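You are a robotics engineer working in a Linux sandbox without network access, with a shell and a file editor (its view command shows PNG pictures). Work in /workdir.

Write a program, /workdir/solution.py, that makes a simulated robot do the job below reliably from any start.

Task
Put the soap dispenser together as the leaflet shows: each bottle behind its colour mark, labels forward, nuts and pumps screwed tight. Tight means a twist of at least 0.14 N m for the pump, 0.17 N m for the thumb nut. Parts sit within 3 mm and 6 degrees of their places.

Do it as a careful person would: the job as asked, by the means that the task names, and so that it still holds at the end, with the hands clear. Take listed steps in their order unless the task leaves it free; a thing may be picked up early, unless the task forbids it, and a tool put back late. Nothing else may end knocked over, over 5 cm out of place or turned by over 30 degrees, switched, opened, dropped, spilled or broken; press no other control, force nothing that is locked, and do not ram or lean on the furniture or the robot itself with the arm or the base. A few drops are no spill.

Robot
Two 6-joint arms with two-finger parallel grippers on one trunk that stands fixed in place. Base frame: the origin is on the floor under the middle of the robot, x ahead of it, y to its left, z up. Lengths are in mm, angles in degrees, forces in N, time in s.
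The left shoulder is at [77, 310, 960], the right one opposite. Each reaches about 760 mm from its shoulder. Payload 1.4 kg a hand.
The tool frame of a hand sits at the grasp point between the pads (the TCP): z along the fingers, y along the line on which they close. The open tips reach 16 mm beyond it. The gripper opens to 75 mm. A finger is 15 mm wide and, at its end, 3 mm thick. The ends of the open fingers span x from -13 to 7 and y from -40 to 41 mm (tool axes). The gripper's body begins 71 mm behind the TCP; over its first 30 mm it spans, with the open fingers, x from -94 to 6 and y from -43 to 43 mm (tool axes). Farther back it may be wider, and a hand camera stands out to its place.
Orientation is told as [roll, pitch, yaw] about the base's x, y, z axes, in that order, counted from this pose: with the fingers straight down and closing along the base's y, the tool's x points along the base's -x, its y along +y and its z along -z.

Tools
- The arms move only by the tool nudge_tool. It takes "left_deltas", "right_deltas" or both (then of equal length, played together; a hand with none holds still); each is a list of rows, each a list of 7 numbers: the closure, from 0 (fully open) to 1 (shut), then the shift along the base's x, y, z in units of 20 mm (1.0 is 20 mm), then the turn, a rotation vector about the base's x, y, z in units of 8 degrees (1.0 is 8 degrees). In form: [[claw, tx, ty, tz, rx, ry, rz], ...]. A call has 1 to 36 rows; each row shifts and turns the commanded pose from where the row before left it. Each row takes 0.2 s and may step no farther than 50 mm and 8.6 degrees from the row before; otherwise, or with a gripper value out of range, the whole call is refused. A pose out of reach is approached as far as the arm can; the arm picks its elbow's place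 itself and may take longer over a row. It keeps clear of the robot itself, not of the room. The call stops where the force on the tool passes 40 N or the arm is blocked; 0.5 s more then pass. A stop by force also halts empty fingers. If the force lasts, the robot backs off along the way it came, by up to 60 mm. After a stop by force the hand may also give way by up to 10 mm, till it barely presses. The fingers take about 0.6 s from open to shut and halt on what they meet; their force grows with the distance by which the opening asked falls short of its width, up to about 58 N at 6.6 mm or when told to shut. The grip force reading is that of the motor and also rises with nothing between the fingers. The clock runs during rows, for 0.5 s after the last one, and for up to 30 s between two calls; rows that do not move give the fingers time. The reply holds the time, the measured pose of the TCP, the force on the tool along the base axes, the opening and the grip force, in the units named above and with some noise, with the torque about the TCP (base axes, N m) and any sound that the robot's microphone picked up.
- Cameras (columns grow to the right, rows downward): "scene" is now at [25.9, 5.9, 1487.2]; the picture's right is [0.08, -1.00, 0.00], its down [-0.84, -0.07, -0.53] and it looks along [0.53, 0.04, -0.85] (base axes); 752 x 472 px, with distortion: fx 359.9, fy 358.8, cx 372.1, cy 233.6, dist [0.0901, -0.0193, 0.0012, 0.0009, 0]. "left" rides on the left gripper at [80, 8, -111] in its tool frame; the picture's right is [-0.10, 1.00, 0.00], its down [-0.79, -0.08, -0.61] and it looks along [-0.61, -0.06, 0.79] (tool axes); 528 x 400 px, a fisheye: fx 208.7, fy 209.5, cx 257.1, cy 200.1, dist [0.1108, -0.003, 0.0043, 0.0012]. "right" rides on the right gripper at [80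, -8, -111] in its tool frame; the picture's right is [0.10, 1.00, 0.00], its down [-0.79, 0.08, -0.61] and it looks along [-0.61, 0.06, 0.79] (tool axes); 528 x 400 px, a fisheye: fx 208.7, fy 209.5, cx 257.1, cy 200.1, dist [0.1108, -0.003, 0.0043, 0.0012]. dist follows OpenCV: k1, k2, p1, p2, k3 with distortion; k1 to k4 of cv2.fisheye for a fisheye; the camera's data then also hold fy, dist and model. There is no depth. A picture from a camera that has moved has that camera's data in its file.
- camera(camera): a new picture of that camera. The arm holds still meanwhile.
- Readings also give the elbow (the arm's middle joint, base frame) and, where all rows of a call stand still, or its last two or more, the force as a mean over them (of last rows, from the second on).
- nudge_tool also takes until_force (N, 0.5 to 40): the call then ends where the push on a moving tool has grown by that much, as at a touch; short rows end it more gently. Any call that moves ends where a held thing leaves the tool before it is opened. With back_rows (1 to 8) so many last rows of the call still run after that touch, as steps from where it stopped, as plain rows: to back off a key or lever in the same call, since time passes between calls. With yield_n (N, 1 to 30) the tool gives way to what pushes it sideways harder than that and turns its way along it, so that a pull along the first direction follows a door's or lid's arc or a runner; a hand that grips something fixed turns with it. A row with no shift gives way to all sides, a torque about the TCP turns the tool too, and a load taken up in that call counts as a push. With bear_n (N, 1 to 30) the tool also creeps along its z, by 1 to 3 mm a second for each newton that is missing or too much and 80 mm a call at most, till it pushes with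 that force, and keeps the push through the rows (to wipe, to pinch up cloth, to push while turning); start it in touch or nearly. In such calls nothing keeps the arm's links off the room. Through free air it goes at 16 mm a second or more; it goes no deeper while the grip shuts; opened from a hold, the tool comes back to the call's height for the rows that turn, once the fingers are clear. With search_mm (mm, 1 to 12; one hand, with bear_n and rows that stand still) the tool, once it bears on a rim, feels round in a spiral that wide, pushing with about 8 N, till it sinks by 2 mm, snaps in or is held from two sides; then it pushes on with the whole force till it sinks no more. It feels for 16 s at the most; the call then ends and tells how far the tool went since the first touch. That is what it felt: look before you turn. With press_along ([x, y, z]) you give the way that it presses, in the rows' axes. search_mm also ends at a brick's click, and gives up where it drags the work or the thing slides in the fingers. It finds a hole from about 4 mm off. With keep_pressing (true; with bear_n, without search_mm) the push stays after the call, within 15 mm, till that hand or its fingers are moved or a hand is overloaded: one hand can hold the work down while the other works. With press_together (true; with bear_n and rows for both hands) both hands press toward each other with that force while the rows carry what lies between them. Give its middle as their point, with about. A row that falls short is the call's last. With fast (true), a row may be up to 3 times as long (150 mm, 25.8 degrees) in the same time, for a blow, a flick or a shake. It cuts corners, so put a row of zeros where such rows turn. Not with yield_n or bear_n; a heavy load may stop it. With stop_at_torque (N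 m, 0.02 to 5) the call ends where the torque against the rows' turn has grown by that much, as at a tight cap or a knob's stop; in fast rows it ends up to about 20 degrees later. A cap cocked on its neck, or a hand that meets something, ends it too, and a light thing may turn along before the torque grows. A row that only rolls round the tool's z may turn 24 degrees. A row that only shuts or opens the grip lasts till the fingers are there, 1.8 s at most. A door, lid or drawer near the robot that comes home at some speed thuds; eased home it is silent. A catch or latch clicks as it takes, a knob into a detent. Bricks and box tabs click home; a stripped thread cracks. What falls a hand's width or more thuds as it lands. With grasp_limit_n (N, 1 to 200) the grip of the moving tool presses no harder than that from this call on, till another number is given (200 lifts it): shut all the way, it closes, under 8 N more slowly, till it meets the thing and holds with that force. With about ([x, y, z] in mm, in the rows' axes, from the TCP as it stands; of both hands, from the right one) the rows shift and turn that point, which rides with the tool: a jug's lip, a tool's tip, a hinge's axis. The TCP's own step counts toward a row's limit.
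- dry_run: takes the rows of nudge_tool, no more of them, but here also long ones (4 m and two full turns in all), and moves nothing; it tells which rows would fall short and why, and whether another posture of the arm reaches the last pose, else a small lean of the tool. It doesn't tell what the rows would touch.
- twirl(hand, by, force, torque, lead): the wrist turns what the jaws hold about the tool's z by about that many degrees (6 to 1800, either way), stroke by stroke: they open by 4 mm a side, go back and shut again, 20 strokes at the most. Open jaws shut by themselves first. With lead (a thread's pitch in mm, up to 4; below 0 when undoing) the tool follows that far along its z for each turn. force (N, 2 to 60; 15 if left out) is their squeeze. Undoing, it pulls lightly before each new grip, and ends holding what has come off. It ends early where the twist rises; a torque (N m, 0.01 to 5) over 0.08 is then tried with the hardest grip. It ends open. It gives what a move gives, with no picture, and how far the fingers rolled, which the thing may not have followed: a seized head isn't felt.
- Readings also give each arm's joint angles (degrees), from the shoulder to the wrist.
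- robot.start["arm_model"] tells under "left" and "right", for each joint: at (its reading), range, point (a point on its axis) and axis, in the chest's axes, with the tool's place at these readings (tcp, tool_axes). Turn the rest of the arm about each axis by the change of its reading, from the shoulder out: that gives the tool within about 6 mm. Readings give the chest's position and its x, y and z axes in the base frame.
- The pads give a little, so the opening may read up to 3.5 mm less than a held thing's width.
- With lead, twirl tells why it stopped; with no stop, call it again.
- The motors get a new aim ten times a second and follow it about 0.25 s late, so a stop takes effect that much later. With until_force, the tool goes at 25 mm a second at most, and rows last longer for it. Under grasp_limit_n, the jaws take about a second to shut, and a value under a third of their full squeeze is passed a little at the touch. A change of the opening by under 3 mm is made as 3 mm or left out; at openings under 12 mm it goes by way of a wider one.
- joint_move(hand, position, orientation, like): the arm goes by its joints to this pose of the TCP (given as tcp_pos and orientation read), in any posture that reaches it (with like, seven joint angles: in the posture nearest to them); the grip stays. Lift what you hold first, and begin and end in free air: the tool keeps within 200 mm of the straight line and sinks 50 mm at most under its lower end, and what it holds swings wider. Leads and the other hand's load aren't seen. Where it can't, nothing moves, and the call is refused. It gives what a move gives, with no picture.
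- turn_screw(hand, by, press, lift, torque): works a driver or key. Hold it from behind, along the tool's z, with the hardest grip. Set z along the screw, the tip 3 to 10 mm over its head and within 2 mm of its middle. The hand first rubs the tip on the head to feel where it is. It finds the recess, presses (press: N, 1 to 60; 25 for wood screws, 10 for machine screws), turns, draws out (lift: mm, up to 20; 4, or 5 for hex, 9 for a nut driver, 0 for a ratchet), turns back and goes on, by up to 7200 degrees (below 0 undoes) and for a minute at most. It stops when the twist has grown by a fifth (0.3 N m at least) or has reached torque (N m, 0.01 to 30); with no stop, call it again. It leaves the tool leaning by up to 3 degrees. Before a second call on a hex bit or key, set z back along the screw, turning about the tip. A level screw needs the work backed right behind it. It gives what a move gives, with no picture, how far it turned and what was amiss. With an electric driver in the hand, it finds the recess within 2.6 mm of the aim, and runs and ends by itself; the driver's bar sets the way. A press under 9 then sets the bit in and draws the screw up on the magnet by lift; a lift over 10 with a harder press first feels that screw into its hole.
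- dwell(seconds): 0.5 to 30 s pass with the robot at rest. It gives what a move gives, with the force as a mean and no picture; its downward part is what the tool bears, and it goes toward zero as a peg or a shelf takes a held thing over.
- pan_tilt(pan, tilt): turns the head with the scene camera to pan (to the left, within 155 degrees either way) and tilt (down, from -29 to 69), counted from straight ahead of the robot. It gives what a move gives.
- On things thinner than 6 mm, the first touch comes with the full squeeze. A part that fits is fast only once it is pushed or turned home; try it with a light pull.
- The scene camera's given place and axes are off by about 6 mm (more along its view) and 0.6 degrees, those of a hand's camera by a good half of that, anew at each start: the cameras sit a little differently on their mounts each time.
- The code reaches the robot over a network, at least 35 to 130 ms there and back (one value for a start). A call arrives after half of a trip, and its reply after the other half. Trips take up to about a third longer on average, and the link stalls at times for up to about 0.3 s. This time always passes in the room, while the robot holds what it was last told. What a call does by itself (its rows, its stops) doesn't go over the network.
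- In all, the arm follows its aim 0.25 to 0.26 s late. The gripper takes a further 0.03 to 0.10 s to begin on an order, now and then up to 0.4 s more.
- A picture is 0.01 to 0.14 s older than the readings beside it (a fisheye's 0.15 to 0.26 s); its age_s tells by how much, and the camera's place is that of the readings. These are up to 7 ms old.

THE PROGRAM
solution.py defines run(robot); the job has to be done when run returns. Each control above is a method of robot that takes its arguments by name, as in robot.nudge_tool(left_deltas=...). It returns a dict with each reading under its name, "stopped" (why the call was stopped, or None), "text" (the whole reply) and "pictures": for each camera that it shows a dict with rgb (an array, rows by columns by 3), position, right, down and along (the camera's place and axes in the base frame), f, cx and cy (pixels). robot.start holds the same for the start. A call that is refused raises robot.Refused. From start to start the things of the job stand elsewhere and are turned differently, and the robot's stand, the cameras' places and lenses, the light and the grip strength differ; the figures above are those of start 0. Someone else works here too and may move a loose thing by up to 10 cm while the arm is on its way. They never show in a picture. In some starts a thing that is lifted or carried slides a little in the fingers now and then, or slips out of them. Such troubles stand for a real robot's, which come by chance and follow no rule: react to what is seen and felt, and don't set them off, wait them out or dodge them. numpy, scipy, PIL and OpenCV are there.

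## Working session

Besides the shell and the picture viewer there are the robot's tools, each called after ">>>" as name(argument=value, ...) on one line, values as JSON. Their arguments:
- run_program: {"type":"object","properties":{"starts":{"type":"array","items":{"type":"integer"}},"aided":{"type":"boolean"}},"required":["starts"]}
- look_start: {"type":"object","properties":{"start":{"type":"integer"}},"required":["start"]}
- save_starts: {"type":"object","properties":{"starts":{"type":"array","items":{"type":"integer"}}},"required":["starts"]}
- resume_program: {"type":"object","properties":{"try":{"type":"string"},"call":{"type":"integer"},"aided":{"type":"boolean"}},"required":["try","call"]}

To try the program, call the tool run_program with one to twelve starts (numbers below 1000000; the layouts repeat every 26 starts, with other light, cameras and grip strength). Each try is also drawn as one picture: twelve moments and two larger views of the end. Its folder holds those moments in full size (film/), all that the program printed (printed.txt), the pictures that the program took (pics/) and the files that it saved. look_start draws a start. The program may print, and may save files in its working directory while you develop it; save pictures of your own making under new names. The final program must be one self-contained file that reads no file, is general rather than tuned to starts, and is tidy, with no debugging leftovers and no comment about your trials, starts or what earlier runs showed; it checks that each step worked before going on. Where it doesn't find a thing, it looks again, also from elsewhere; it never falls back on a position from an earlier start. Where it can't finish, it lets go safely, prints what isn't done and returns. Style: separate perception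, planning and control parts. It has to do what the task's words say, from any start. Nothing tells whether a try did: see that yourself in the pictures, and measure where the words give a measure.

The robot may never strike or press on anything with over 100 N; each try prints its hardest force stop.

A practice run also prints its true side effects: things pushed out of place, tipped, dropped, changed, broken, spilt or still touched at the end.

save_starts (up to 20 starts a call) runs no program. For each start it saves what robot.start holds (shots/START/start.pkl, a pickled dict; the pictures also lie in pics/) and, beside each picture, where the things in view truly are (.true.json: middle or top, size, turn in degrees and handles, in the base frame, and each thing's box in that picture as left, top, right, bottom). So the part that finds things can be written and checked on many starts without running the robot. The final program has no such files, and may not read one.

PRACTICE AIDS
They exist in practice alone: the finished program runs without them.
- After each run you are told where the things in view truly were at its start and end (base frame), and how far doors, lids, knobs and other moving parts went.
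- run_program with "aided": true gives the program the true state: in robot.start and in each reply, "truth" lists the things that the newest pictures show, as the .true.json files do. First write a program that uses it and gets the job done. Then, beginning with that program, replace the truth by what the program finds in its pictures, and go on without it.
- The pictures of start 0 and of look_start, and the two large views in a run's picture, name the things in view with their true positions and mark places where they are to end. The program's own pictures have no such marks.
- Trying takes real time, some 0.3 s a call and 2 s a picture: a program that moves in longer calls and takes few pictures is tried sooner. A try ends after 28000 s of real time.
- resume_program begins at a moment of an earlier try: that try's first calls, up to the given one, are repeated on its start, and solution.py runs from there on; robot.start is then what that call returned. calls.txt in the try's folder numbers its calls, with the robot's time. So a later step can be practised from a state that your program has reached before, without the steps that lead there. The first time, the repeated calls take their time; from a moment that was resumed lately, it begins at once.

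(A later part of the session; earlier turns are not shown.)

```bash
cd /workdir; cat src/m9_job.py
```

```text
# ==================================================================================================
# Planning: the job
# ==================================================================================================

TRIES = 8                 # at each step
HEAD_PANS, HEAD_TILT = (12, -12, 34), 58
SURE = 0.975              # the odds at which a label's side counts as known

BOTTLE_FEED = Feed(35, 1.5, ((16, 23), (-2, 5)))
PLATE_FEED = Feed(28, 1.2, ((15, 21.5), (-1, 9)))
NUT_FEED = Feed(13, 0.7, ((-1, 8.4),))
TUBE_FEED = Feed(NECK_TOP + TUBE + 8, 2.5, ((NECK_TOP + TUBE - 16, NECK_TOP + TUBE - 6),))
NUT_START = 60.0          # a turn that makes a nut's thread hold
NOZZLE_START = 3.0        # a pump is tight after two turns and this much more
PAN_LEAN = 16.0
PAN_SLIDES = ((3.0, -5, -4, -6), (3.0, 12, -4, -6), (-1.0, 8, -4, -5), (-0.5, 4, 19, -6))    # arguments of tipped_pan


def tipped_pan(end, pitch, along, forward, up):
    """The pan in the holder's frame, tipped onto the front corner at one end and shifted toward that corner."""
    tipped = about((end * PAN[0], -PAN[1], 0), turned(x=PAN_LEAN) @ turned(y=end * pitch))
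    return moved(end * along, PAN_Y - forward, BASE[2] + up) @ tipped


class Job:
    """The leaflet's steps. Each one first looks at how far it has got, so it can be tried again."""

    def __init__(self, robot):
        self.robot, self.world = robot, World(robot.start)
        self.watch = Watch(robot, self.world)
        self.hands = Hands(robot, self.world, self.watch)

    def steps(self):
        """What to do, by which method, and with which arguments."""
        return [("find the parts", self.get_acquainted), ("stand the holder within reach", self.stand_holder),
                *((f"put the {name} in", self.fit_bottle, name) for name in ("green bottle", "white bottle", "orange bottle")),
                ("put the lock plate on", self.fit_plate),
                *((f"screw the {name} on", self.fit_nut, name) for name in NUTS),
                *((f"screw the {name} on", self.fit_pump, name) for name in PUMPS),
                ("put the drip pan in", self.fit_pan), ("check the dispenser", self.check)]

    def run(self):
        steps = self.steps()
        while steps and self.attempt(*steps[0]):
            steps.pop(0)
        print("Not done: " + "; ".join(step[0] for step in steps) if steps else "The dispenser is put together.")

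    def attempt(self, what, method, *arguments):
        for tries in range(TRIES):
            try:
                if tries:
                    self.hands.clear()
                    self.watch.survey()
                method(*arguments)
                return True
            except (Trouble, self.robot.Refused) as trouble:
                print(f"Could not {what}: {trouble}.")
        with contextlib.suppress(Trouble, self.robot.Refused):
            self.hands.clear()
        return False

    # ---- looking

    def look_from(self, hand, place, worth):
        """Go to the view that is worth most. Returns whether there was one."""
        tool = choose_view(self.watch, hand, place, worth)
        if tool is not None:
            self.hands.travel(hand, tool)
            self.hands.arms[hand].open(FULL_OPENING)
        return tool is not None

    def locate(self, *names):
        """Search for the strays, and for those of these things whose place is not known."""
        world, strays = self.world, self.watch.strays
        while strays:
            self.search_near(strays[0], world.pose(strays[0])[:3, 3])
            strays.pop(0)
        for pan in HEAD_PANS:
            if not world.shapes.keys() >= set(names):
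                self.hands.park(*SIDE)
                self.robot.pan_tilt(pan=pan, tilt=HEAD_TILT)
                self.watch.survey()
        for name in names:
            places = [world.pose(other)[:3, 3] for other in world.shapes if other not in PARTS and name in PARTS]
            if name not in world.shapes and not any(self.search_near(name, place) for place in places):
                raise Trouble(f"the {name} is nowhere to be seen")

    def search_near(self, name, place):
        """Look at the surroundings of a place from several sides, until they show a part. Returns whether they did."""
        world, hand = self.world, nearest_hand(place)
        across = np.linspace(-STRAY, STRAY, 15)
        points = grid(place[0] + across, place[1] + across, [TABLE + 20])
        wanted, views = np.exp(-(length(points[:, :2] - place[:2]) / STRAY) ** 2), []

        def shown(view):
            return (view.free[view.index(view.project(points))] > 0) & view.unhidden(points, world.solids())

        def worth(view):
            apart = min([120, *(length(view.pose[:3, 3] - other.pose[:3, 3]) for other in views)])
            return (view.tool[2, 3] > CRUISE) and apart * wanted[shown(view)].sum()

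        self.hands.park(*SIDE)
        for camera in ("scene", hand, hand, hand, hand, hand):
            if camera == "scene" or self.look_from(hand, place, worth):
                views.append(self.watch.picture(camera))
                self.watch.learn(views[-1])
                wanted[shown(views[-1])] /= 2
            if len(views) in (4, 6) and self.watch.search_stray(views, name, place):
                return True
        return False

    def get_acquainted(self):
        """Find the parts, then let each hand look at those on its side, which calibrates its arm."""
        self.locate("holder")
        places = [self.world.pose(name)[:3, 3] for name in self.world.shapes]
        for hand in ("right", "left"):
            middle = np.mean([place for place in places if nearest_hand(place) == hand] or places, 0)
            radius = np.clip(length(middle[:2] - shoulder(hand)[:2]) - 50, 280, 390)
            point, good = from_polar(hand, (radius, bearing(hand, middle), 950, 0, 0, 0))[:3, 3], 0
            for spin in (-45, 45, 0, -80, 80):
                if good < 2:
                    self.hands.travel(hand, viewing_pose(hand, point, 10, spin))
                    good += len(self.watch.see(hand)) > 1
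            if good < 2:
                raise Trouble(f"the {hand} camera does not show the parts")

    def read_label(self, name):
        """The side of a bottle that bears its label. Looks from as many places as that takes."""
        world, labels = self.world, self.watch.labels

        def worth(view):
            odds, total = label_odds(labels[name]), 0.0
            for k in np.flatnonzero(odds > 0.01):
                sharpness = label_pixels(view, world.pose(name) @ turned(z=90 * k), others)[1]
                total += odds[k] * np.clip(sharpness - 0.22, 0, 0.4)
            return total and total * view.outline(world.shapes[name], world.pose(name)).share

        for _ in range(6):
            place, others = world.pose(name)[:3, 3], world.solids(name)
            if label_odds(labels[name]).max() > SURE or not self.look_from(nearest_hand(place), place, worth):
                break
            self.watch.see(nearest_hand(place), name)
        return int(labels[name].argmax())

    def inspect(self, hand, name):
        """Look at a part once more, from a side that differs from where the hand's camera is now."""
        world, pose = self.world, self.world.pose(name)
        before, others = world.pose(hand + " camera")[:3, 3] - pose[:3, 3], world.solids(name)

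        def worth(view):
            sight = view.pose[:3, 3] - pose[:3, 3]
            apart = length(np.cross(sight, before)) / length(sight) / length(before)
            return apart * view.outline(world.shapes[name], pose, others).share / length(sight)

        if self.look_from(hand, pose[:3, 3], worth):
            self.watch.see(hand, name)

    def sits(self, name, seat, across=2.7, up=1.5, tilt=3.0):
        """Whether a part is on the holder, close to a seat that is given in the holder's frame."""
        if name not in self.world.shapes or self.world.parent(name) != "holder":
            return False
        off, period = inverse(seat) @ self.world.pose(name, "holder"), self.world.shapes[name].period
        turn = wrap(heading(off), 360 if name in MARKS else period)
        return length(off[:2, 3]) < across and abs(off[2, 3]) < up and lean(off) < tilt and abs(turn) < 5.5

    def rest(self, name, seat):
        """Having seen that a part sits, believe that it lies flat at its seat's height."""
        pose = self.world.pose(name, "holder")
        self.world.put(name, upright(*pose[:2, 3], seat[2, 3], heading(pose)), spread_on_plane(0.5, 0.5), "holder")

    # ---- getting hold of parts

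    def plan(self, name, ways):
        """How to take a part along one of these ways. One that lies awkwardly is first put down elsewhere."""
        for _ in range(3):
            kinds = [kind_of(name)]
            if self.world.pose(name)[2, 2] < np.cos(10 * DEGREE) and name not in MARKS:
                kinds += RESCUES[family(name)]
            plan = choose_grasp(self.world, name, ways, kinds)
            if plan:
                return plan
            self.rearrange(name)
        raise Trouble(f"no hand can take the {name} to its place")

    def rearrange(self, name):
        """Put a part down on a free place, upright if that can be done in one move."""
        plan = choose_grasp(self.world, name, resting_ways(self.world, name), RESCUES[family(name)])
        if plan is None:
            raise Trouble(f"no hand can get at the {name}")
        self.hands.take(name, plan)
        self.hands.put_down(plan.hand, name, None, plan.way.seat)
        self.watch.lose(name)
        self.locate(name)

    # ---- the steps

    def stand_holder(self):
        world = self.world
        for _ in range(3):
            self.locate("holder")
            pose, goal = world.pose("holder"), choose_holder_place(world)
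            now, then = reach_margin(np.array([(*T[:2, 3], heading(T)) for T in (pose, goal)]))
            if now > 3 or then < now + 10:
                return
            way = Way(goal, [blend(pose, goal, share) for share in (0.5, 1)], 0)
            plan = choose_grasp(world, "holder", [way], [kind_of("holder")])
            if plan is None:
                raise Trouble("no hand can take the holder")
            self.hands.drag(plan)

    def ways_to(self, seat, heights, cost=0.0):
        """The way straight down to a seat that is given in the holder's frame."""
        return Way(seat, [moved(z=z) @ self.world.pose("holder") @ seat for z in heights], cost)

    def bottle_ways(self, name, side):
        """Into the pocket from its front or back. A wrong turn is a stopgap, to be put right by a second grasp."""
        ways = []
        for k in range(4):
            seat = moved(MARKS[name], ROW, BASE[2]) @ turned(z=-90 * k)
            if k == side or not self.sits(name, seat):
                down = self.ways_to(seat, (BOTTLE_FEED.hover + 8, 0), 0 if k == side else 60 + 10 * ((k - side) % 2 == 0))
                ways += [down._replace(poses=[self.world.pose("holder") @ moved(0, y, BOTTLE_FEED.hover + 14) @ seat,
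                                              *down.poses]) for y in (-65, 65)]
        return sorted(ways, key=lambda way: way.cost)

    def fit_bottle(self, name):
        world, hands = self.world, self.hands
        self.locate("holder", name)
        for _ in range(6):
            if lean(world.pose(name)) > 30:
                self.rearrange(name)
                continue
            side = self.read_label(name)
            seat = moved(MARKS[name], ROW, BASE[2]) @ turned(z=-90 * side)
            if self.sits(name, seat):
                self.rest(name, seat)
                return
            plan = self.plan(name, self.bottle_ways(name, side))
            in_pocket = length((inverse(seat) @ world.pose(name, "holder"))[:2, 3]) < 10
            hand, entry = plan.hand, inverse(world.pose("holder")) @ plan.way.poses[0]
            hands.take(name, plan)
            if in_pocket:
                out = upright(*entry[:3, 3], heading(world.pose(name, "holder")))
                hands.shift(hand, name, world.pose(name), world.pose("holder") @ out, 8)
            hands.bring(hand, name, world.pose("holder") @ entry)
            if self.watch.labels[name].argmax() != side:
                raise Trouble("its label is on another side")
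            hover = moved(z=BOTTLE_FEED.hover + 6) @ plan.way.seat
            hands.shift(hand, name, world.pose("holder") @ entry, world.pose("holder") @ hover, 8)
            hands.feed(hand, name, lambda: world.pose("holder") @ plan.way.seat, grid([-20, 20], [-20, 20], [0]), BOTTLE_FEED)
            hands.let_go(hand, name, "holder", plan.way.seat)
            self.watch.see(hand, name)
        raise Trouble("it does not sit as it should")

    def fit_plate(self):
        world, hands, seat = self.world, self.hands, moved(0, ROW, POST_TOP)
        self.locate("holder", "plate")
        if not self.sits("plate", seat, up=3, tilt=5):
            plan = self.plan("plate", [self.ways_to(seat @ turned(z=yaw), (45, 0)) for yaw in (0, 180)])
            hands.take("plate", plan)
            hands.bring(plan.hand, "plate", moved(z=45) @ world.pose("holder") @ plan.way.seat)
            hands.feed(plan.hand, "plate", lambda: world.pose("holder") @ plan.way.seat,
                       grid([-POST, POST], [0], [0]), PLATE_FEED)
            hands.let_go(plan.hand, "plate", "holder", moved(z=1) @ plan.way.seat, (1, 1, 2.5, 2, 1.5, 1))
            self.watch.see(plan.hand, "plate")
            if not self.sits("plate", seat, up=3, tilt=5):
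                self.inspect(plan.hand, "plate")
            if not self.sits("plate", seat, up=3, tilt=5):
                raise Trouble("it does not lie on the posts")
        self.rest("plate", seat)

    def is_threaded(self, name, axis, highest):
        """Whether a part stands on a thread whose seat is given in the holder's frame."""
        if name not in self.world.shapes or self.world.parent(name) != "holder":
            return False
        off = inverse(axis) @ self.world.pose(name, "holder")
        return length(off[:2, 3]) < 2.7 and -1.5 < off[2, 3] < highest and lean(off) < 5

    def fit_nut(self, name):
        world, hands = self.world, self.hands
        seat = moved(POST * (2 * NUTS.index(name) - 1), ROW, THREADS["nut"].seat)
        self.locate("holder", name)
        if not self.is_threaded(name, seat, 8.4):
            ways = [self.ways_to(seat @ turned(z=yaw), (30, 0)) for yaw in range(0, 360, 10)]
            ways = [way._replace(poses=[*way.poses, way.poses[-1] @ turned(z=-NUT_START)]) for way in ways]
            plan = self.plan(name, ways)
            hands.take(name, plan)
            hands.bring(plan.hand, name, moved(z=30) @ world.pose("holder") @ plan.way.seat)
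            hands.feed(plan.hand, name, lambda: world.pose("holder") @ plan.way.seat, np.zeros((1, 3)), NUT_FEED)
            hands.leave_on_thread(plan.hand, name, world.pose("holder") @ plan.way.seat, NUT_FEED.steps[-1][0], NUT_START)
            self.watch.see(plan.hand, name)
            if not self.is_threaded(name, seat, 8.4):
                raise Trouble("it did not take the thread")
        Screwing(hands, name).tighten()
        self.rest(name, seat)

    def neck_seat(self, bottle, yaw=0.0):
        """Where a pump sits on a bottle, in the holder's frame."""
        return upright(*carry(self.world.pose(bottle, "holder"), (0, 0, SHOULDER))[:2], THREADS["pump"].seat, yaw)

    def fit_pump(self, name):
        """The pumps go on from the bottle farthest from their board, so the hand need not reach over one."""
        world, hands = self.world, self.hands
        self.locate("holder", name, *MARKS)
        bottle = next((bottle for bottle in MARKS if self.is_threaded(name, self.neck_seat(bottle), 11)), None)
        if bottle is None:
            bare = [bottle for bottle in MARKS
                    if not any(self.is_threaded(pump, self.neck_seat(bottle), 11) for pump in PUMPS)]
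            bottle = max(bare, key=lambda bottle: length(world.pose(bottle)[:3, 3] - shoulder("right")))
            plan = self.plan(name, [self.ways_to(self.neck_seat(bottle, -yaw), (TUBE_FEED.hover + 6, 0), yaw / 60)
                                    for yaw in range(10, 360, 10)])

            def seat():
                return world.pose("holder") @ self.neck_seat(bottle, heading(plan.way.seat))

            hands.take(name, plan)
            hands.bring(plan.hand, name, moved(z=TUBE_FEED.hover + 6) @ seat())
            hands.feed(plan.hand, name, seat, np.array([(0, 0, -TUBE), (0, 0, 0)]), TUBE_FEED)
            hands.shift(plan.hand, name, moved(z=TUBE_FEED.steps[-1][0]) @ seat(), moved(z=NECK_TOP + 9) @ seat(), 6)
            hands.hook_on(plan.hand, name, seat)
            hands.leave_on_thread(plan.hand, name, seat(), 0, 0)
            world.loosen(bottle, spread_on_plane(0.5, 1.5))
            self.watch.see(plan.hand, name)
            if not self.is_threaded(name, self.neck_seat(bottle), 11):
                raise Trouble("it does not stand on the neck")
        screwing = Screwing(hands, name)
        if screwing.height > 5.5:
            screwing.point(NOZZLE_START)
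        world.loosen(bottle, spread_on_plane(0.5, 1.5))
        screwing.tighten()
        world.loosen(bottle, spread_on_plane(0.5, 1.5))

    def fit_pan(self):
        """A pan that seems to have an edge on its rim is rubbed home. After that, a doubt counts for less."""
        world, seat = self.world, moved(0, PAN_Y, BASE[2])
        self.locate("holder", "pan")
        if not self.sits("pan", seat, across=8, up=5, tilt=12):
            self.lay_pan()
        for highest in (2.3, 3.0, 3.6):
            corners = carry(world.pose("pan", "holder"), grid([-1, 1], [-1, 1], [0]) * PAN)
            if self.sits("pan", seat, across=3.5, up=3, tilt=6) and corners[:, 2].max() < BASE[2] + highest:
                return
            for take in takes(world, "pan", [PAN_RUB])[:1]:
                self.hands.rub("pan", take)
                self.watch.see(take.hand, "pan")
                self.inspect(take.hand, "pan")
        raise Trouble("it does not lie in its rim")

    def lay_pan(self):
        """The bottles leave room only for a leaning hand. So the pan is set down on a corner, slid against
        the rim's end, laid on its front edge, slid against the rim's front, and let go."""
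        world, hands = self.world, self.hands
        ways = [self.ways_to(tipped_pan(end, *PAN_SLIDES[0][:3], 0) @ turned(z=yaw), (0,)) for end in (-1, 1) for yaw in (0, 180)]
        ways = [way._replace(poses=[world.pose("holder") @ moved(0, -18, 45) @ way.seat, *way.poses]) for way in ways]
        plan = self.plan("pan", ways)
        hand, landing = plan.hand, plan.way.seat
        end, flip = np.sign(landing[0, 2]), turned(z=180 * (landing[0, 0] < 0))

        def over(y, z):
            return world.pose("holder") @ moved(0, y, z) @ landing

        hands.take("pan", plan)
        hands.bring(hand, "pan", over(-18, 45))
        hands.shift(hand, "pan", over(-18, 45), over(-5, 18), 6)
        hands.line_up(hand, "pan", lambda: over(-1, 12), grid([-1, 1], [0], [0]) * PAN, 1.8, "pan", "holder")
        stops = [over(-1, 12), *(world.pose("holder") @ tipped_pan(end, *slide) @ flip for slide in PAN_SLIDES)]
        for a, b in zip(stops, stops[1:]):
            hands.shift(hand, "pan", a, b, 3)
        hands.check_load(hand, "pan")
        hands.let_go(hand, "pan", "holder", moved(0, PAN_Y, BASE[2] + 1) @ flip, (2, 2, 2, 4, 1.5, 1))
        self.watch.see(hand, "pan")
        self.inspect(hand, "pan")

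    def check(self):
        self.hands.park(*SIDE)
        gone = self.watch.learn(self.watch.picture("scene"))[1]
        amiss = [name for name in gone if not name.endswith("board")]
        if amiss:
            raise Trouble("the head camera does not show in place: " + ", ".join(amiss))


def run(robot):
    Job(robot).run()
```

```bash
cd /workdir; cat src/m4_world.py | head -c 16000; 
```

```text
# ==================================================================================================
# Perception: where everything is
# ==================================================================================================

# Means and spreads of an arm's errors. Five rows go by joint: offset, sag per N m, backlash, scale
# error per 50 degrees, and a rest that changes with posture. The last is the pose of its mounting.
ARM_MEANS = np.array([[0, 0, 0, 0, 0, 0], [0, 0.1, -0.05, 0.3, 0.5, -1.0],
                      [-0.16, -0.07, -0.04, -0.07, -0.15, -0.21], [0, -0.3, 0, 0, 0, -0.07],
                      [0, 0, 0, 0, 0, 0], [0, -1.5, -1.5, 0, -1.0, 0]])
ARM_SPREADS = np.array([[1.0, 1.2, 1.5, 2.0, 2.0, 2.0], [0, 0.15, 0.25, 0.6, 1.2, 0.6],
                        [0.04, 0.04, 0.04, 0.04, 0.04, 0.05], [0.15, 0.5, 0.3, 0.5, 0.6, 0.1],
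                        [0.07, 0.07, 0.09, 0.12, 0.14, 0.14], [9, 3, 3, 0.25, 0.3, 0.3]])
MID_POSTURE = np.array([0, 15, 100, 55, 0, 0])
HAND_CAMERA_SPREAD = (3.5, 2.5, 3.5, 0.35, 0.35, 0.35)
SCENE_CAMERA_SPREAD = (6, 6, 10, 0.6, 0.6, 0.6)
DOUBTFUL = 0.3            # an outline that meets edges less than this is left out of a fit

Node = namedtuple("Node", "parent home slots")
Match = namedtuple("Match", "quality share weakest")


def spread_on_plane(shift, yaw):
    return np.array([shift, shift, 0, 0, 0, yaw], float)


def turn_columns(points, axes):
    """The twists (about the base origin) of one degree round each of these axes."""
    return np.vstack([np.cross(points, axes).T * DEGREE, axes.T])


def offset_frame(home, offset):
    return frame(rotation(offset[3:]) @ home[:3, :3], home[:3, 3] + offset[:3])


class World:
    """A tree of frames whose errors share one Kalman filter.

    The roots are the base (None) and the two tools ("left", "right"). A part hangs on the base,
    on the holder once it is fitted, or on a tool while it is held.
    """

    def __init__(self, start):
        self.state, self.covariance = np.zeros(0), np.zeros((0, 0))
        self.nodes, self.shapes = {}, {}
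        self.arm_slots, self.joints, self.play, self.openings = {}, {}, {}, {}
        for hand in SIDE:
            self.arm_slots[hand] = self._allot(36)
            self._reset(self.arm_slots[hand], ARM_MEANS.ravel(), ARM_SPREADS.ravel())
            tool = read_pose(start, hand)
            self.joints[hand], self.play[hand] = joints_at(hand, tool), np.zeros(6)
            self.openings[hand] = start[hand + "_gripper_width"]
            mount = inverse(tool) @ picture_pose(start["pictures"][hand])
            self.put(hand + " camera", mount, HAND_CAMERA_SPREAD, hand)
            self.put(hand + " fingers", frame(), np.zeros(6), hand)

    def copy(self):
        other = copy.copy(self)
        other.__dict__ = {name: value.copy() for name, value in self.__dict__.items()}
        return other

    def _allot(self, count):
        self.state, self.covariance = np.pad(self.state, (0, count)), np.pad(self.covariance, (0, count))
        return np.arange(len(self.state) - count, len(self.state))

    def _reset(self, slots, values, spreads):
        self.state[slots] = values
        self.covariance[slots] = self.covariance[:, slots] = 0
        self.covariance[slots, slots] = np.square(spreads)

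    # ---- frames

    def put(self, name, pose, spread, parent=None, shape=None):
        """Believe anew that a thing has this pose in its parent's frame."""
        slots = self.nodes[name].slots if name in self.nodes else self._allot(6)
        self.nodes[name] = Node(parent, pose, slots)
        self._reset(slots, 0, spread)
        if shape is not None:
            self.shapes[name] = shape

    def loosen(self, name, spread):
        self.displace(name, 0, np.diag(spread))

    def displace(self, name, offset, doubts):
        """Believe that a thing has moved by this offset, give or take any mix of these further offsets."""
        slots = self.nodes[name].slots
        self.state[slots] += offset
        self.covariance[np.ix_(slots, slots)] += doubts.T @ doubts

    def forget(self, name):
        self.shapes.pop(name, None)

    def parent(self, name):
        return self.nodes[name].parent

    def held(self, hand):
        return next((name for name in self.shapes if self.parent(name) == hand), None)

    def pose(self, name, within=None):
        if within is not None:
            return inverse(self.pose(within)) @ self.pose(name)
        if name is None:
            return frame()
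        if name in SIDE:
            return self.true_links(name, self.joints[name], self.play[name])[-1] @ TOOL
        node = self.nodes[name]
        return self.pose(node.parent) @ offset_frame(node.home, self.state[node.slots])

    def jacobian(self, name):
        """The twist of a frame, about the base origin, for a unit of each state."""
        if name is None:
            return np.zeros((6, len(self.state)))
        if name in SIDE:
            J, slots = self.jacobian(None), self.arm_slots[name]
            joints, play = self.joints[name], self.play[name]
            columns = turn_columns(*joint_axes(self.true_links(name, joints, play)))
            J[:, slots[:30]] = np.hstack([columns * row for row in self._factors(name, joints, play)])
            J[:, slots[30:]] = np.hstack([np.eye(6, 3), turn_columns(shoulder(name), AXES)])
            return J
        node = self.nodes[name]
        J, axes = self.jacobian(node.parent), self.pose(node.parent)[:3, :3]
        J[:3, node.slots[:3]] = axes
        J[:, node.slots[3:]] = turn_columns(self.pose(name)[:3, 3], axes.T)
        return J

    def relative_jacobian(self, name, other, point):
        J = self.jacobian(name) - self.jacobian(other)
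        J[:3] += np.cross(J[3:].T, point).T * DEGREE
        return J

    def doubt(self, name, other):
        """Standard deviations of one frame's pose against another's, along and about the base axes."""
        J = self.relative_jacobian(name, other, self.pose(name)[:3, 3])
        return np.sqrt(np.maximum(np.diag(J @ self.covariance @ J.T), 0))

    # ---- arms

    @staticmethod
    def _factors(hand, joints, play):
        return np.array([np.ones(6), weight_torques(link_frames(hand, joints)), play,
                         (joints - MID_POSTURE) / 50, np.ones(6)])

    def _joint_errors(self, hand, joints, play):
        return (self.state[self.arm_slots[hand][:30]].reshape(5, 6) * self._factors(hand, joints, play)).sum(0)

    def _mounting(self, hand):
        home = moved(*shoulder(hand))
        return offset_frame(home, self.state[self.arm_slots[hand][30:]]) @ inverse(home)

    def true_links(self, hand, joints, play):
        mounting = self._mounting(hand)
        return [mounting @ T for T in link_frames(hand, joints + self._joint_errors(hand, joints, play))]

    def motor_joints(self, hand, pose, play=np.zeros(6)):
        """The joint readings at which the tool truly has this pose."""
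        joints = true = joints_at(hand, inverse(self._mounting(hand)) @ pose)
        for _ in range(3):
            joints = true - self._joint_errors(hand, joints, play)
        return joints

    def arm_moved(self, hand, joints, play, opening):
        travel = length(joints - self.joints[hand]) + 2 * length(play - self.play[hand])
        kept, slots = np.exp(-travel / 40), self.arm_slots[hand][24:30]
        self.state[slots] *= kept
        self.covariance[slots] *= kept
        self.covariance[:, slots] *= kept
        self.covariance[slots, slots] += (1 - kept ** 2) * ARM_SPREADS[4] ** 2
        self.joints[hand], self.play[hand], self.openings[hand] = joints, play, opening

    # ---- pictures

    def doubt_camera(self, camera):
        """Allow for a camera aiming somewhat off where it is believed to."""
        hand = self.parent(camera)
        slots = self.arm_slots[hand][24:30] if hand else self.nodes[camera].slots[3:]
        self.covariance[slots, slots] += 0.5 ** 2

    def view(self, picture, camera):
        view = View(picture, camera + " camera")
        if camera not in SIDE and (view.camera not in self.nodes
                                   or abs(self.nodes[view.camera].home - view.pose)[:3, :3].max() > 0.01):
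            self.put(view.camera, view.pose, SCENE_CAMERA_SPREAD)
        view.pose = self.pose(view.camera)
        if camera in SIDE:
            self._fit(view, {camera + " fingers": finger_shape(camera, self.openings[camera])}, region=view.valid)
            view.cover([carry(self.pose(camera), corners) for corners in finger_corners(camera, self.openings[camera])])
        return view

    def solids(self, *without):
        things = [(shape, self.pose(name)) for name, shape in self.shapes.items() if name not in without]
        return [(DECK, frame()), *things]

    def observe(self, view, without=()):
        """Learn from a picture. Returns how well each thing in it matched, and how much of it showed."""
        view.pose = self.pose(view.camera)
        shapes = {name: shape for name, shape in self.shapes.items()
                  if name not in without and view.outline(shape, self.pose(name)).weights.sum() > 4}
        return self._fit(view, shapes, guess=self._first_guess(view, shapes))

    def adjust(self, view, name):
        """Fit one thing, which is nearly where it is believed to be."""
        return self._fit(view, {name: self.shapes[name]}).get(name, Match(0.0, 0.0, 0.0))

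    def _first_guess(self, view, shapes):
        """Where the camera's aim is too uncertain for a local fit, search for it."""
        names = [name for name in shapes if self.parent(name) not in SIDE]
        if not names:
            return None
        span = min(self.doubt(name, view.camera)[:3].max() / view.pixel_size(self.pose(name)[:3, 3])
                   for name in names) / view.focal[0] / DEGREE * 3
        outlines = [view.outline(shapes[name], self.pose(name), self.solids(name)) for name in names]
        points = np.vstack([carry(self.pose(name), o.points) for name, o in zip(names, outlines)])
        if span < 1.2 or len(points) < 40:
            return None
        some = slice(None, None, 1 + len(points) // 400)
        aimed = view.aimed(points[some], np.vstack([o.normals for o in outlines])[some],
                           np.concatenate([o.weights for o in outlines])[some], min(span, 9))
        change, middle = view.pose @ inverse(aimed), points.mean(0)
        J = np.mean([self.relative_jacobian(name, view.camera, middle) for name in names], 0)
        spread = J @ self.covariance @ J.T + np.diag([1, 1, 1, 1.5, 1.5, 1.5]) ** 2
        twist = np.r_[carry(change, middle) - middle, turn_vector(change)]
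        return self.state + self.covariance @ J.T @ np.linalg.solve(spread, twist)

    def _fit(self, view, shapes, guess=None, region=None):
        """An iterated Kalman update on the outlines' distances from edges, from coarse to fine."""
        region = view.free if region is None else region
        prior, covariance, matches = self.state, self.covariance, {}
        self.state = prior if guess is None else guess
        for blur in (4, 2.5, 1.5, 1, 0.7):
            view.pose = self.pose(view.camera)
            outlines = {name: view.outline(shape, self.pose(name), self.solids(name) if name in self.shapes else (),
                                           region) for name, shape in shapes.items()}
            outlines = {name: o for name, o in outlines.items() if len(o.points) > 5}
            edges = {name: view.edges_near(o, int(np.ceil(2.5 * blur)), region) for name, o in outlines.items()}
            for _ in range(3 if outlines else 0):
                view.pose = self.pose(view.camera)
                size = 6 * len(outlines)
                J, information, pull = np.zeros((size, len(prior))), np.zeros((size, size)), np.zeros(size)
                for i, (name, outline) in enumerate(outlines.items()):
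                    at, pose = slice(6 * i, 6 * i + 6), self.pose(name)
                    J[at] = self.relative_jacobian(name, view.camera, pose[:3, 3])
                    information[at, at], pull[at], matches[name] = edge_evidence(view, pose, outline, *edges[name], blur)
                gain = self.covariance @ J.T @ np.linalg.inv(np.eye(size) + information @ J @ self.covariance @ J.T)
                self.state = prior + gain @ (pull + information @ J @ (self.state - prior))
                covariance = self.covariance - gain @ information @ J @ self.covariance
        self.covariance = (covariance + covariance.T) / 2
        view.pose = self.pose(view.camera)
        return matches


def edge_evidence(view, pose, outline, offsets, strengths, blur):
    """What the edges near an outline say of a part's twist: information, pull, and the match's quality."""
    points = carry(pose, outline.points)
    offsets = offsets - ((view.project(points) - outline.pixels) * outline.normals).sum(1)[:, None]
    votes = strengths * np.exp(-0.5 * (offsets / blur) ** 2)
    total = votes.sum(1)
    weights = outline.weights * total / (total + 0.15)
    quality = weights.sum() / outline.weights.sum()
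    met, whole = (outline.normals.T * w @ outline.normals + 0.01 * np.eye(2) for w in (weights, outline.weights))
    match = Match(quality, outline.share, np.linalg.eigvals(np.linalg.solve(whole, met)).real.min())
    weights = weights / (1 + blur ** 2) * (quality > DOUBTFUL)
    slopes = view.pixel_slopes(points, outline.normals)
    rows = np.hstack([slopes, np.cross(points - pose[:3, 3], slopes) * DEGREE])
    information = rows.T @ (rows * weights[:, None])
    pull = 1.3 * rows.T @ (weights * (votes * offsets).sum(1) / (total + 1e-9))
    # The model's own errors do not average out over the samples: they set a floor, most of all in depth.
    middle = points.mean(0)
    sight, size = middle - view.pose[:3, 3], length(points - middle).mean() + 2
    floor = 0.2 * view.pixel_size(middle)
    noise = np.diag([floor] * 3 + [floor / size / DEGREE] * 3) ** 2
    noise[:3, :3] += np.outer(sight, sight) * (0.8 * floor / size) ** 2
    damping = np.linalg.inv(np.eye(6) + information @ noise)
    return damping @ information, damping @ pull, match
```

```bash
cd /workdir; cat src/m5_finder.py 
```

```text
# ==================================================================================================
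# Perception: finding things and reading labels
# ==================================================================================================

FOUND = 0.5               # the least rating at which a thing counts as found
GONE, CONFIRMED = 0.32, 0.47      # the likeness below which a thing has gone, and above which it is surely there
WORK_AREA = ((180, -460), (660, 680))
LABEL_LINES = grid(np.linspace(-13, 13, 14), [-BOTTLE_HALF], [51.0, 57.7, 64.5])   # above, on and below the bold text
Sighting = namedtuple("Sighting", "rating pose")

# The angles by which a fallen part may be tipped, and the turns about its own axis that put another side down.
STANCES = {"bottle": ((22, 45, 68, 90, 108), (0,)), "nut": (range(30, 181, 30), (0,)),
           "pump": ((25, 50, 75, 90, 105), (0, 90, 180, 270)),
           "plate": ((10, 20, 30, 45), (0, 90)), "pan": ((15, 30, 90, 165, 180), (0, 90))}
STRAY = 165.0             # how far a part may have got from where it was last known to be
LOOSE, KEPT_VIEW_SPREAD = (4, 4, 4, 5, 5, 5), (1, 1, 1, 0.2, 0.2, 0.2)


def scan(views, spreads, shape, poses, shifts):
    """Try an outline at each pose with each shift. Returns each pose's best sighting, the best first."""
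    sightings, everywhere = [], np.ones(np.max([view.free.shape for view in views], 0), np.uint8)
    for pose in poses:
        patches = carry(pose, shape.patches) + shifts[:, None]
        paint = np.mean([view.paint_share(shape.paint, patches) for view in views], 0)
        tried, scores = shifts[paint > 0.55], 0.2 * paint[paint > 0.55]
        if len(tried):
            for view, spread in zip(views, spreads):
                outline = view.outline(shape, pose, region=everywhere)
                if len(outline.points) > 5:
                    some = slice(None, None, 1 + len(outline.points) * len(views) // 130)
                    pixels = view.project(carry(pose, outline.points[some]) + tried[:, None])
                    scores += view.edge_score(pixels, outline.normals[some], outline.weights[some], spread) / len(views)
            sightings.append(Sighting(scores.max(), moved(*tried[scores.argmax()]) @ pose))
    return best_first(sightings)


def best_first(sightings):
    return sorted(sightings, key=lambda sighting: -sighting.rating)


def alike(shape, a, b, shift, turn):
    return length(a[:3, 3] - b[:3, 3]) < shift and abs(wrap(heading(a) - heading(b), shape.period)) < turn


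def ground(world, point):
    """The height of the board or the table under a point."""
    for name in world.shapes:
        if name.endswith("board") and (abs(carry(inverse(world.pose(name)), point)[:2]) - BOARD[:2]).max() < 8:
            return TABLE + BOARD[2]
    return TABLE


def is_over_holder(world, pose):
    return "holder" in world.shapes and (abs(carry(inverse(world.pose("holder")), pose[:3, 3])[:2]) < BASE[:2]).all()


def upright_sightings(world, view, shape, height):
    """Search the work area for an upright thing. Without a height, it stands on the ground."""
    low, high = np.array(WORK_AREA, float)
    step, size = 3 * view.pixel_size(np.r_[(low + high) / 2, TABLE + 40]), length(shape.rows[:, :2]).max()
    counts = np.ceil((high - low) / min(14 * step, 2 * size)).astype(int)
    half = (high - low) / counts / 2
    tiles = grid(*(np.linspace(a + h, b - h, count) for a, b, h, count in zip(low, high, half, counts)))
    shifts = grid(*(np.linspace(-h, h, 2 + int(2 * h / step)) for h in half), [0])
    yaw_step = min(15.0, 1.7 * step / size / DEGREE)
    yaws = np.linspace(0, shape.period, int(np.ceil(shape.period / yaw_step)), endpoint=False)
    poses = [upright(x, y, height or ground(world, (x, y, TABLE)), yaw) for x, y in tiles for yaw in yaws]
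    sightings = scan([view], [2], shape, poses, shifts)
    if height:
        return sightings
    return [Sighting(rating, grounded(world, view, pose)) for rating, pose in sightings[:200]]


def grounded(world, view, pose):
    """A pose slid along its line of sight to the height of the ground."""
    ray = pose[:3, 3] - view.pose[:3, 3]
    return moved(*ray * (ground(world, pose[:3, 3]) - pose[2, 3]) / ray[2]) @ pose


def is_vacant(world, name, pose):
    """Whether no other thing of some height is known to stand where this pose would put a thing."""
    if name.endswith("board"):
        others = [other for other in world.shapes if other.endswith("board") and other != name]
        return all(length(world.pose(other)[:2, 3] - pose[:2, 3]) > 2 * BOARD[0] for other in others)
    patches = carry(pose, THINGS[name][0].patches)
    return all(shape.gap(carry(inverse(other), patches)).mean() > 2 for shape, other in world.solids(name))


def find(world, view, name, refuted):
    """Look for an upright thing in a picture, and believe the best sighting. Returns whether there was one.

    The first height is the likeliest. Poses at which a closer look did not show it come last.
    """
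    view.pose = world.pose(view.camera)
    (shape, heights), poses = THINGS[name], []
    for rank, height in enumerate(heights):
        distinct = []
        for _, pose in upright_sightings(world, view, shape, height):
            if not any(alike(shape, pose, other, 14, 25) for other in distinct) and is_vacant(world, name, pose):
                distinct.append(pose)
                if len(distinct) == 6:
                    break
        poses += [(0.8 ** rank, pose) for pose in distinct]
    best = Sighting(0.0, None)
    for odds, pose in poses:
        trial = world.copy()
        trial.put(name, pose, spread_on_plane(8, 6 if shape.period > 1 else 0), None, shape)
        quality, share, _ = trial.adjust(view, name)
        paint = view.paint_share(shape.paint, carry(trial.pose(name), shape.patches))
        rating = quality * min(1.0, 0.4 + share) * min(1.0, 0.3 + paint)
        if rating > FOUND and is_vacant(world, name, trial.pose(name)):
            rating *= odds * 0.5 ** any(alike(shape, trial.pose(name), other, 12, 15) for other in refuted)
            best = max(best, Sighting(rating, trial.pose(name)), key=lambda sighting: sighting.rating)
    if best.pose is not None:
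        world.put(name, best.pose, spread_on_plane(10, 6 if shape.period > 1 else 0), None, shape)
        world.adjust(view, name)
    view.pose = world.pose(view.camera)
    return best.pose is not None


def likeness(world, view, name, match):
    """How much a picture looks like a thing where that is believed to be, by its outline and its paint."""
    shape = world.shapes[name]
    paint = view.paint_share(shape.paint, carry(world.pose(name), shape.patches))
    return (match.quality + match.weakest) / 2 + 0.1 * (paint - 0.5)


def spreads_for(views, point, slack):
    """So many millimetres at a point, as whole pixels of each view."""
    return [int(np.clip(round(slack / view.pixel_size(point)), 1, 5)) for view in views]


def stray_sightings(world, views, name, place):
    """Search round a place for a part in any stance, on the ground or on top of other things."""
    shape, (tips, spins) = THINGS[name][0], STANCES[family(name)]
    size = length(shape.points - shape.middle).max()
    step = np.clip(size / 5, 4, 10)
    yaws = np.arange(0, 360, min(30, 1.4 * step / size / DEGREE))
    stances = [turned(z=yaw) for yaw in yaws[yaws < shape.period]]
    stances += [turned(z=yaw) @ turned(x=tip) @ turned(z=spin) for tip in tips for spin in spins for yaw in yaws]
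    stances = [stance @ moved(*-shape.middle) for stance in stances]
    stances = [moved(z=-carry(stance, shape.points)[:, 2].min()) @ stance for stance in stances]
    across = np.arange(-STRAY / 3, STRAY / 3, step)
    shifts, sightings = grid(across, across, np.arange(0, 136, 9)), []
    for tile in grid([-1, 0, 1], [-1, 0, 1], [0]) * STRAY * 2 / 3 + (*place[:2], TABLE):
        gaps = [other.gap(carry(inverse(pose), tile + shifts)) for other, pose in world.solids(name)]
        sightings += scan(views, spreads_for(views, tile, step / 2), shape, [moved(*tile) @ stance for stance in stances],
                          shifts[np.min([shifts[:, 2], *gaps], 0) < 14])
    return best_first(sightings)


def climbed(views, shape, sighting):
    """A sighting made better by ever smaller turns and shifts."""
    levers = np.array([length(np.cross(shape.points - shape.middle, axis)).mean() for axis in AXES])
    for slack in (4.5, 4.5, 3, 3, 2):
        turns = [np.zeros(3), *(sense * turn for turn in np.diag(slack / levers / DEGREE) for sense in (-1, 1))]
        poses = [sighting.pose @ about(shape.middle, turned(*turn)) for turn in turns]
        spreads = spreads_for(views, sighting.pose[:3, 3], slack)
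        sighting = (scan(views, spreads, shape, poses, slack * grid(*[[-1, 0, 1]] * 3)) or [sighting])[0]
    return sighting


def laid_flat(world, shape, pose):
    """A pose turned so that the part's axis is upright or level, and let down onto the ground."""
    axis, middle = np.cross(AXES[2], pose[:3, 2]), carry(pose, shape.middle)
    tip = np.arctan2(length(axis), pose[2, 2]) / DEGREE
    pose = about(middle, turned(*-wrap(tip, 90) * axis / (length(axis) + 1e-9))) @ pose
    lowest = pose[2, 3] if tip < 45 else carry(pose, shape.rows[:, :3])[:, 2].min()
    return moved(z=ground(world, middle) - lowest) @ pose


def fitted(world, views, name, pose, spread, bonus=0.0):
    """A part's pose fitted to pictures that were taken earlier, rated by how much they look like it."""
    trial, likenesses, shares = world.copy(), [], []
    trial.put(name, pose, spread, None, THINGS[name][0])
    for view in map(copy.copy, views * 2):
        trial.put(view.camera, view.pose, KEPT_VIEW_SPREAD)
        match = trial.adjust(view, name)
        likenesses.append(likeness(trial, view, name, match))
        shares.append(match.share)
    last = slice(len(views), None)
    return Sighting(np.dot(likenesses[last], shares[last]) / (sum(shares[last]) + 0.3) + bonus, trial.pose(name))


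def find_stray(world, views, name, place):
    """The best sighting, in several pictures, of a part that has fallen or been moved near a place.

    Lying flat on the ground is likelier than any other stance, and counts for a little more.
    """
    shape, solids = THINGS[name][0], world.solids(name)
    landmarks = shape.points if shape.period > 1 else shape.middle + np.outer((-25, 25), AXES[2])

    def likeliest(sightings, count, slack):
        """The best ones that differ from each other and that rest on something without passing through it."""
        chosen = []
        for sighting in best_first(sightings):
            marks = carry(sighting.pose, landmarks)
            if (len(chosen) < count and all(length(marks - other).mean() > 2 * slack for other, _ in chosen)
                    and -slack < clearance(carry(sighting.pose, shape.points), solids) < slack + 5
                    and is_vacant(world, name, sighting.pose)):
                chosen.append((marks, sighting))
        return [sighting for _, sighting in chosen]

    sightings = [climbed(views, shape, sighting) for sighting in likeliest(stray_sightings(world, views, name, place), 50, 9)]
    sightings = [fitted(world, views, name, pose, LOOSE) for _, pose in likeliest(sightings, 8, 6)]
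    poses = [pose for _, pose in likeliest(sightings, 3, 6)]
    if poses and shape.period == 1:       # a small round part looks much the same in every stance
        stances = [turned(), turned(x=180), *(turned(z=yaw) @ turned(x=90) for yaw in range(0, 360, 20))]
        poses += [frame(stance[:3, :3], carry(poses[0], shape.middle)) @ moved(*-shape.middle) for stance in stances]
    bonus = 0.06 if shape.period == 1 else 0.02
    sightings += [fitted(world, views, name, laid_flat(world, shape, pose), spread_on_plane(3, 6), bonus) for pose in poses]
    sightings = likeliest(sightings, 1, 5)
    if name in world.nodes:               # it may not have moved at all
        sightings.append(fitted(world, views, name, world.pose(name), LOOSE))
    return best_first([*sightings, Sighting(0.0, None)])[0]


def follow_slide(world, view, name):
    """Allow for a held part having slid down or swung between the pads, if that fits clearly better."""
    hand, shape = world.parent(name), world.shapes[name]
    down = -world.pose(hand)[2, :3] * (1, 0, 1)
    lever = world.pose(name, hand)[:3, 3] - (0, 0, 9)
    ways = np.array([[*down / max(length(down), 0.1), 0, 0, 0], [*np.cross(AXES[1], lever) * DEGREE, *AXES[1]]])

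    def supposing(amounts, spread):
        trial = world.copy()
        trial.displace(name, np.dot(amounts, ways), spread * ways)
        return trial

    def glance(amounts):
        outline = view.outline(shape, supposing(amounts, 0).pose(name))
        return view.edge_score(outline.pixels, outline.normals, outline.weights, 1) if len(outline.points) else 0

    def rating(amounts, spread):
        trial = supposing(amounts, spread)
        match = trial.adjust(view, name)
        rated = likeness(trial, view, name, match) * match.share ** 0.3 - 0.002 * length(np.array(amounts))
        view.pose = world.pose(view.camera)
        return rated

    guesses = sorted(grid([0, 3, 6, 9, 12], np.arange(-12, 13, 4)), key=glance)[-4:]
    best, amounts = max((rating(amounts, 2.5), tuple(amounts)) for amounts in [(0, 0), *guesses])
    if best > rating((0, 0), 0.5) + 0.015:
        world.displace(name, np.dot(amounts, ways), 2.5 * ways)
    else:
        world.displace(name, 0, 0.5 * ways)


def label_pixels(view, side, others):
    """Where a bottle's side would show its text, and at how many pixels a millimetre (0 if it is hidden)."""
    points = carry(side, LABEL_LINES)
    pixels = view.project(points)
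    if (carry(inverse(side), view.pose[:3, 3])[1] > -BOTTLE_HALF - 10 or not view.free[view.index(pixels)].all()
            or not view.unhidden(points, others).all()):
        return None, 0.0
    pixels = pixels.reshape(-1, 3, 2)
    along, across = pixels[-1, 1] - pixels[0, 1], pixels[7, 2] - pixels[7, 0]
    return pixels, abs(np.linalg.det([along, across])) / max(length(along), 12) / 13.5


def label_evidence(world, view, name):
    """For each of a bottle's four sides, the log odds that this picture shows the label there."""
    evidence = np.zeros(4)
    for k in range(4):
        pixels, sharpness = label_pixels(view, world.pose(name) @ turned(z=90 * k), world.solids(name))
        if sharpness > 0.2:
            tones = view.sample(view.tones[..., 0], pixels)
            contrast = np.sort((tones[:, 0] + tones[:, 2]) / 2 - tones[:, 1])[3:-3].mean()
            evidence[k] = np.clip((contrast - min(0.25, 0.65 * (sharpness - 0.1))) / 0.03, -5, 5)
    return evidence


def label_odds(evidence):
    odds = np.exp(evidence - evidence.max())
    return odds / odds.sum()


class Watch:
    """Takes the pictures, and keeps the world and what is known of the labels up to date."""

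    def __init__(self, robot, world):
        self.robot, self.world = robot, world
        self.labels = {name: np.zeros(4) for name in MARKS}
        self.refuted, self.suspects = {name: [] for name in THINGS}, set()
        self.strays = []          # parts that have left the place where they were last known to be
        self.blanks = {hand: world.copy().view(robot.start["pictures"][hand], hand) for hand in SIDE}

    def picture(self, camera):
        return self.world.view(self.robot.camera(camera=camera)["pictures"][camera], camera)

    def imagine(self, hand, tool):
        """The view that a hand's camera would have from a tool pose."""
        view = copy.copy(self.blanks[hand])
        view.tool, view.pose = tool, tool @ self.world.pose(hand + " camera", hand)
        return view

    def learn(self, view):
        """Learn from a picture. Returns the things that it confirms, and those that have gone from their places."""
        world = self.world
        before = world.state.copy(), world.covariance.copy()
        matches = world.observe(view)
        standing = [match for name, match in matches.items() if world.parent(name) not in SIDE and match.share > 0.15]
        if standing and np.mean([match.quality for match in standing]) < 0.55:
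            world.state, world.covariance = before
            world.doubt_camera(view.camera)
            matches = world.observe(view)
        likenesses = {name: likeness(world, view, name, match) for name, match in matches.items()}
        gone = [name for name in matches if matches[name].share > 0.3 and likenesses[name] < GONE]
        if gone:
            world.state, world.covariance = before
            world.observe(view, gone)
        confirmed = [name for name in matches if matches[name].share > 0.15 and likenesses[name] > CONFIRMED]
        for name in MARKS.keys() & confirmed:
            weight = 0.5 if view.camera == "scene camera" else 1.0
            self.labels[name] = np.clip(self.labels[name] + weight * label_evidence(world, view, name), -8, 8)
        return confirmed, gone

    def see(self, hand, *expected):
        """Look with a hand's camera. The expected things must not have gone. Returns the things confirmed."""
        view, held = self.picture(hand), self.world.held(hand)
        if held:
            follow_slide(self.world, view, held)
        confirmed, gone = self.learn(view)
        for name in expected:
            if name in gone:
                if self.world.parent(name) not in SIDE:
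                    self.suspects.add(name)
                    self.refuted[name].append(self.world.pose(name))
                raise Trouble(f"the {name} is not where it was")
        return confirmed

    def search(self, view, name):
        """Find a thing anew that stands upright."""
        world = self.world
        if not find(world, view, name, self.refuted[name]):
            return
        if name in MARKS:
            self.labels[name] = np.zeros(4)
        if name in PUMPS and "pump board" in world.shapes:
            pose = upright(*world.pose(name)[:3, 3], heading(world.pose("pump board")))
            world.put(name, pose, spread_on_plane(6, 3))
            world.adjust(view, name)

    def search_stray(self, views, name, place):
        """Find a part anew that may lie anyhow near a place. Returns whether it was there."""
        world = self.world
        rating, pose = find_stray(world, views, name, place)
        if rating < CONFIRMED:
            return False
        parent = "holder" if is_over_holder(world, pose) else None
        world.put(name, inverse(world.pose(parent)) @ pose, (2, 2, 1.5, 2, 2, 2), parent, THINGS[name][0])
        if name in MARKS:
            self.labels[name] = np.zeros(4)
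        return True

    def lose(self, name):
        """Stop believing that a thing is where it was."""
        self.world.put(name, self.world.pose(name), np.zeros(6))
        self.world.forget(name)
        if name in PARTS:
            self.strays.append(name)

    def survey(self):
        """Check everything with the head camera, and search for what is missing, except for the strays."""
        world, view = self.world, self.picture("scene")
        gone = self.suspects.union(self.learn(view)[1]) & world.shapes.keys()
        for name in THINGS:
            if name in gone and world.parent(name) not in gone:
                self.lose(name)
        self.suspects.clear()
        for name in THINGS:
            if name not in world.shapes and name not in self.strays:
                self.search(view, name)
        self.learn(view)
```

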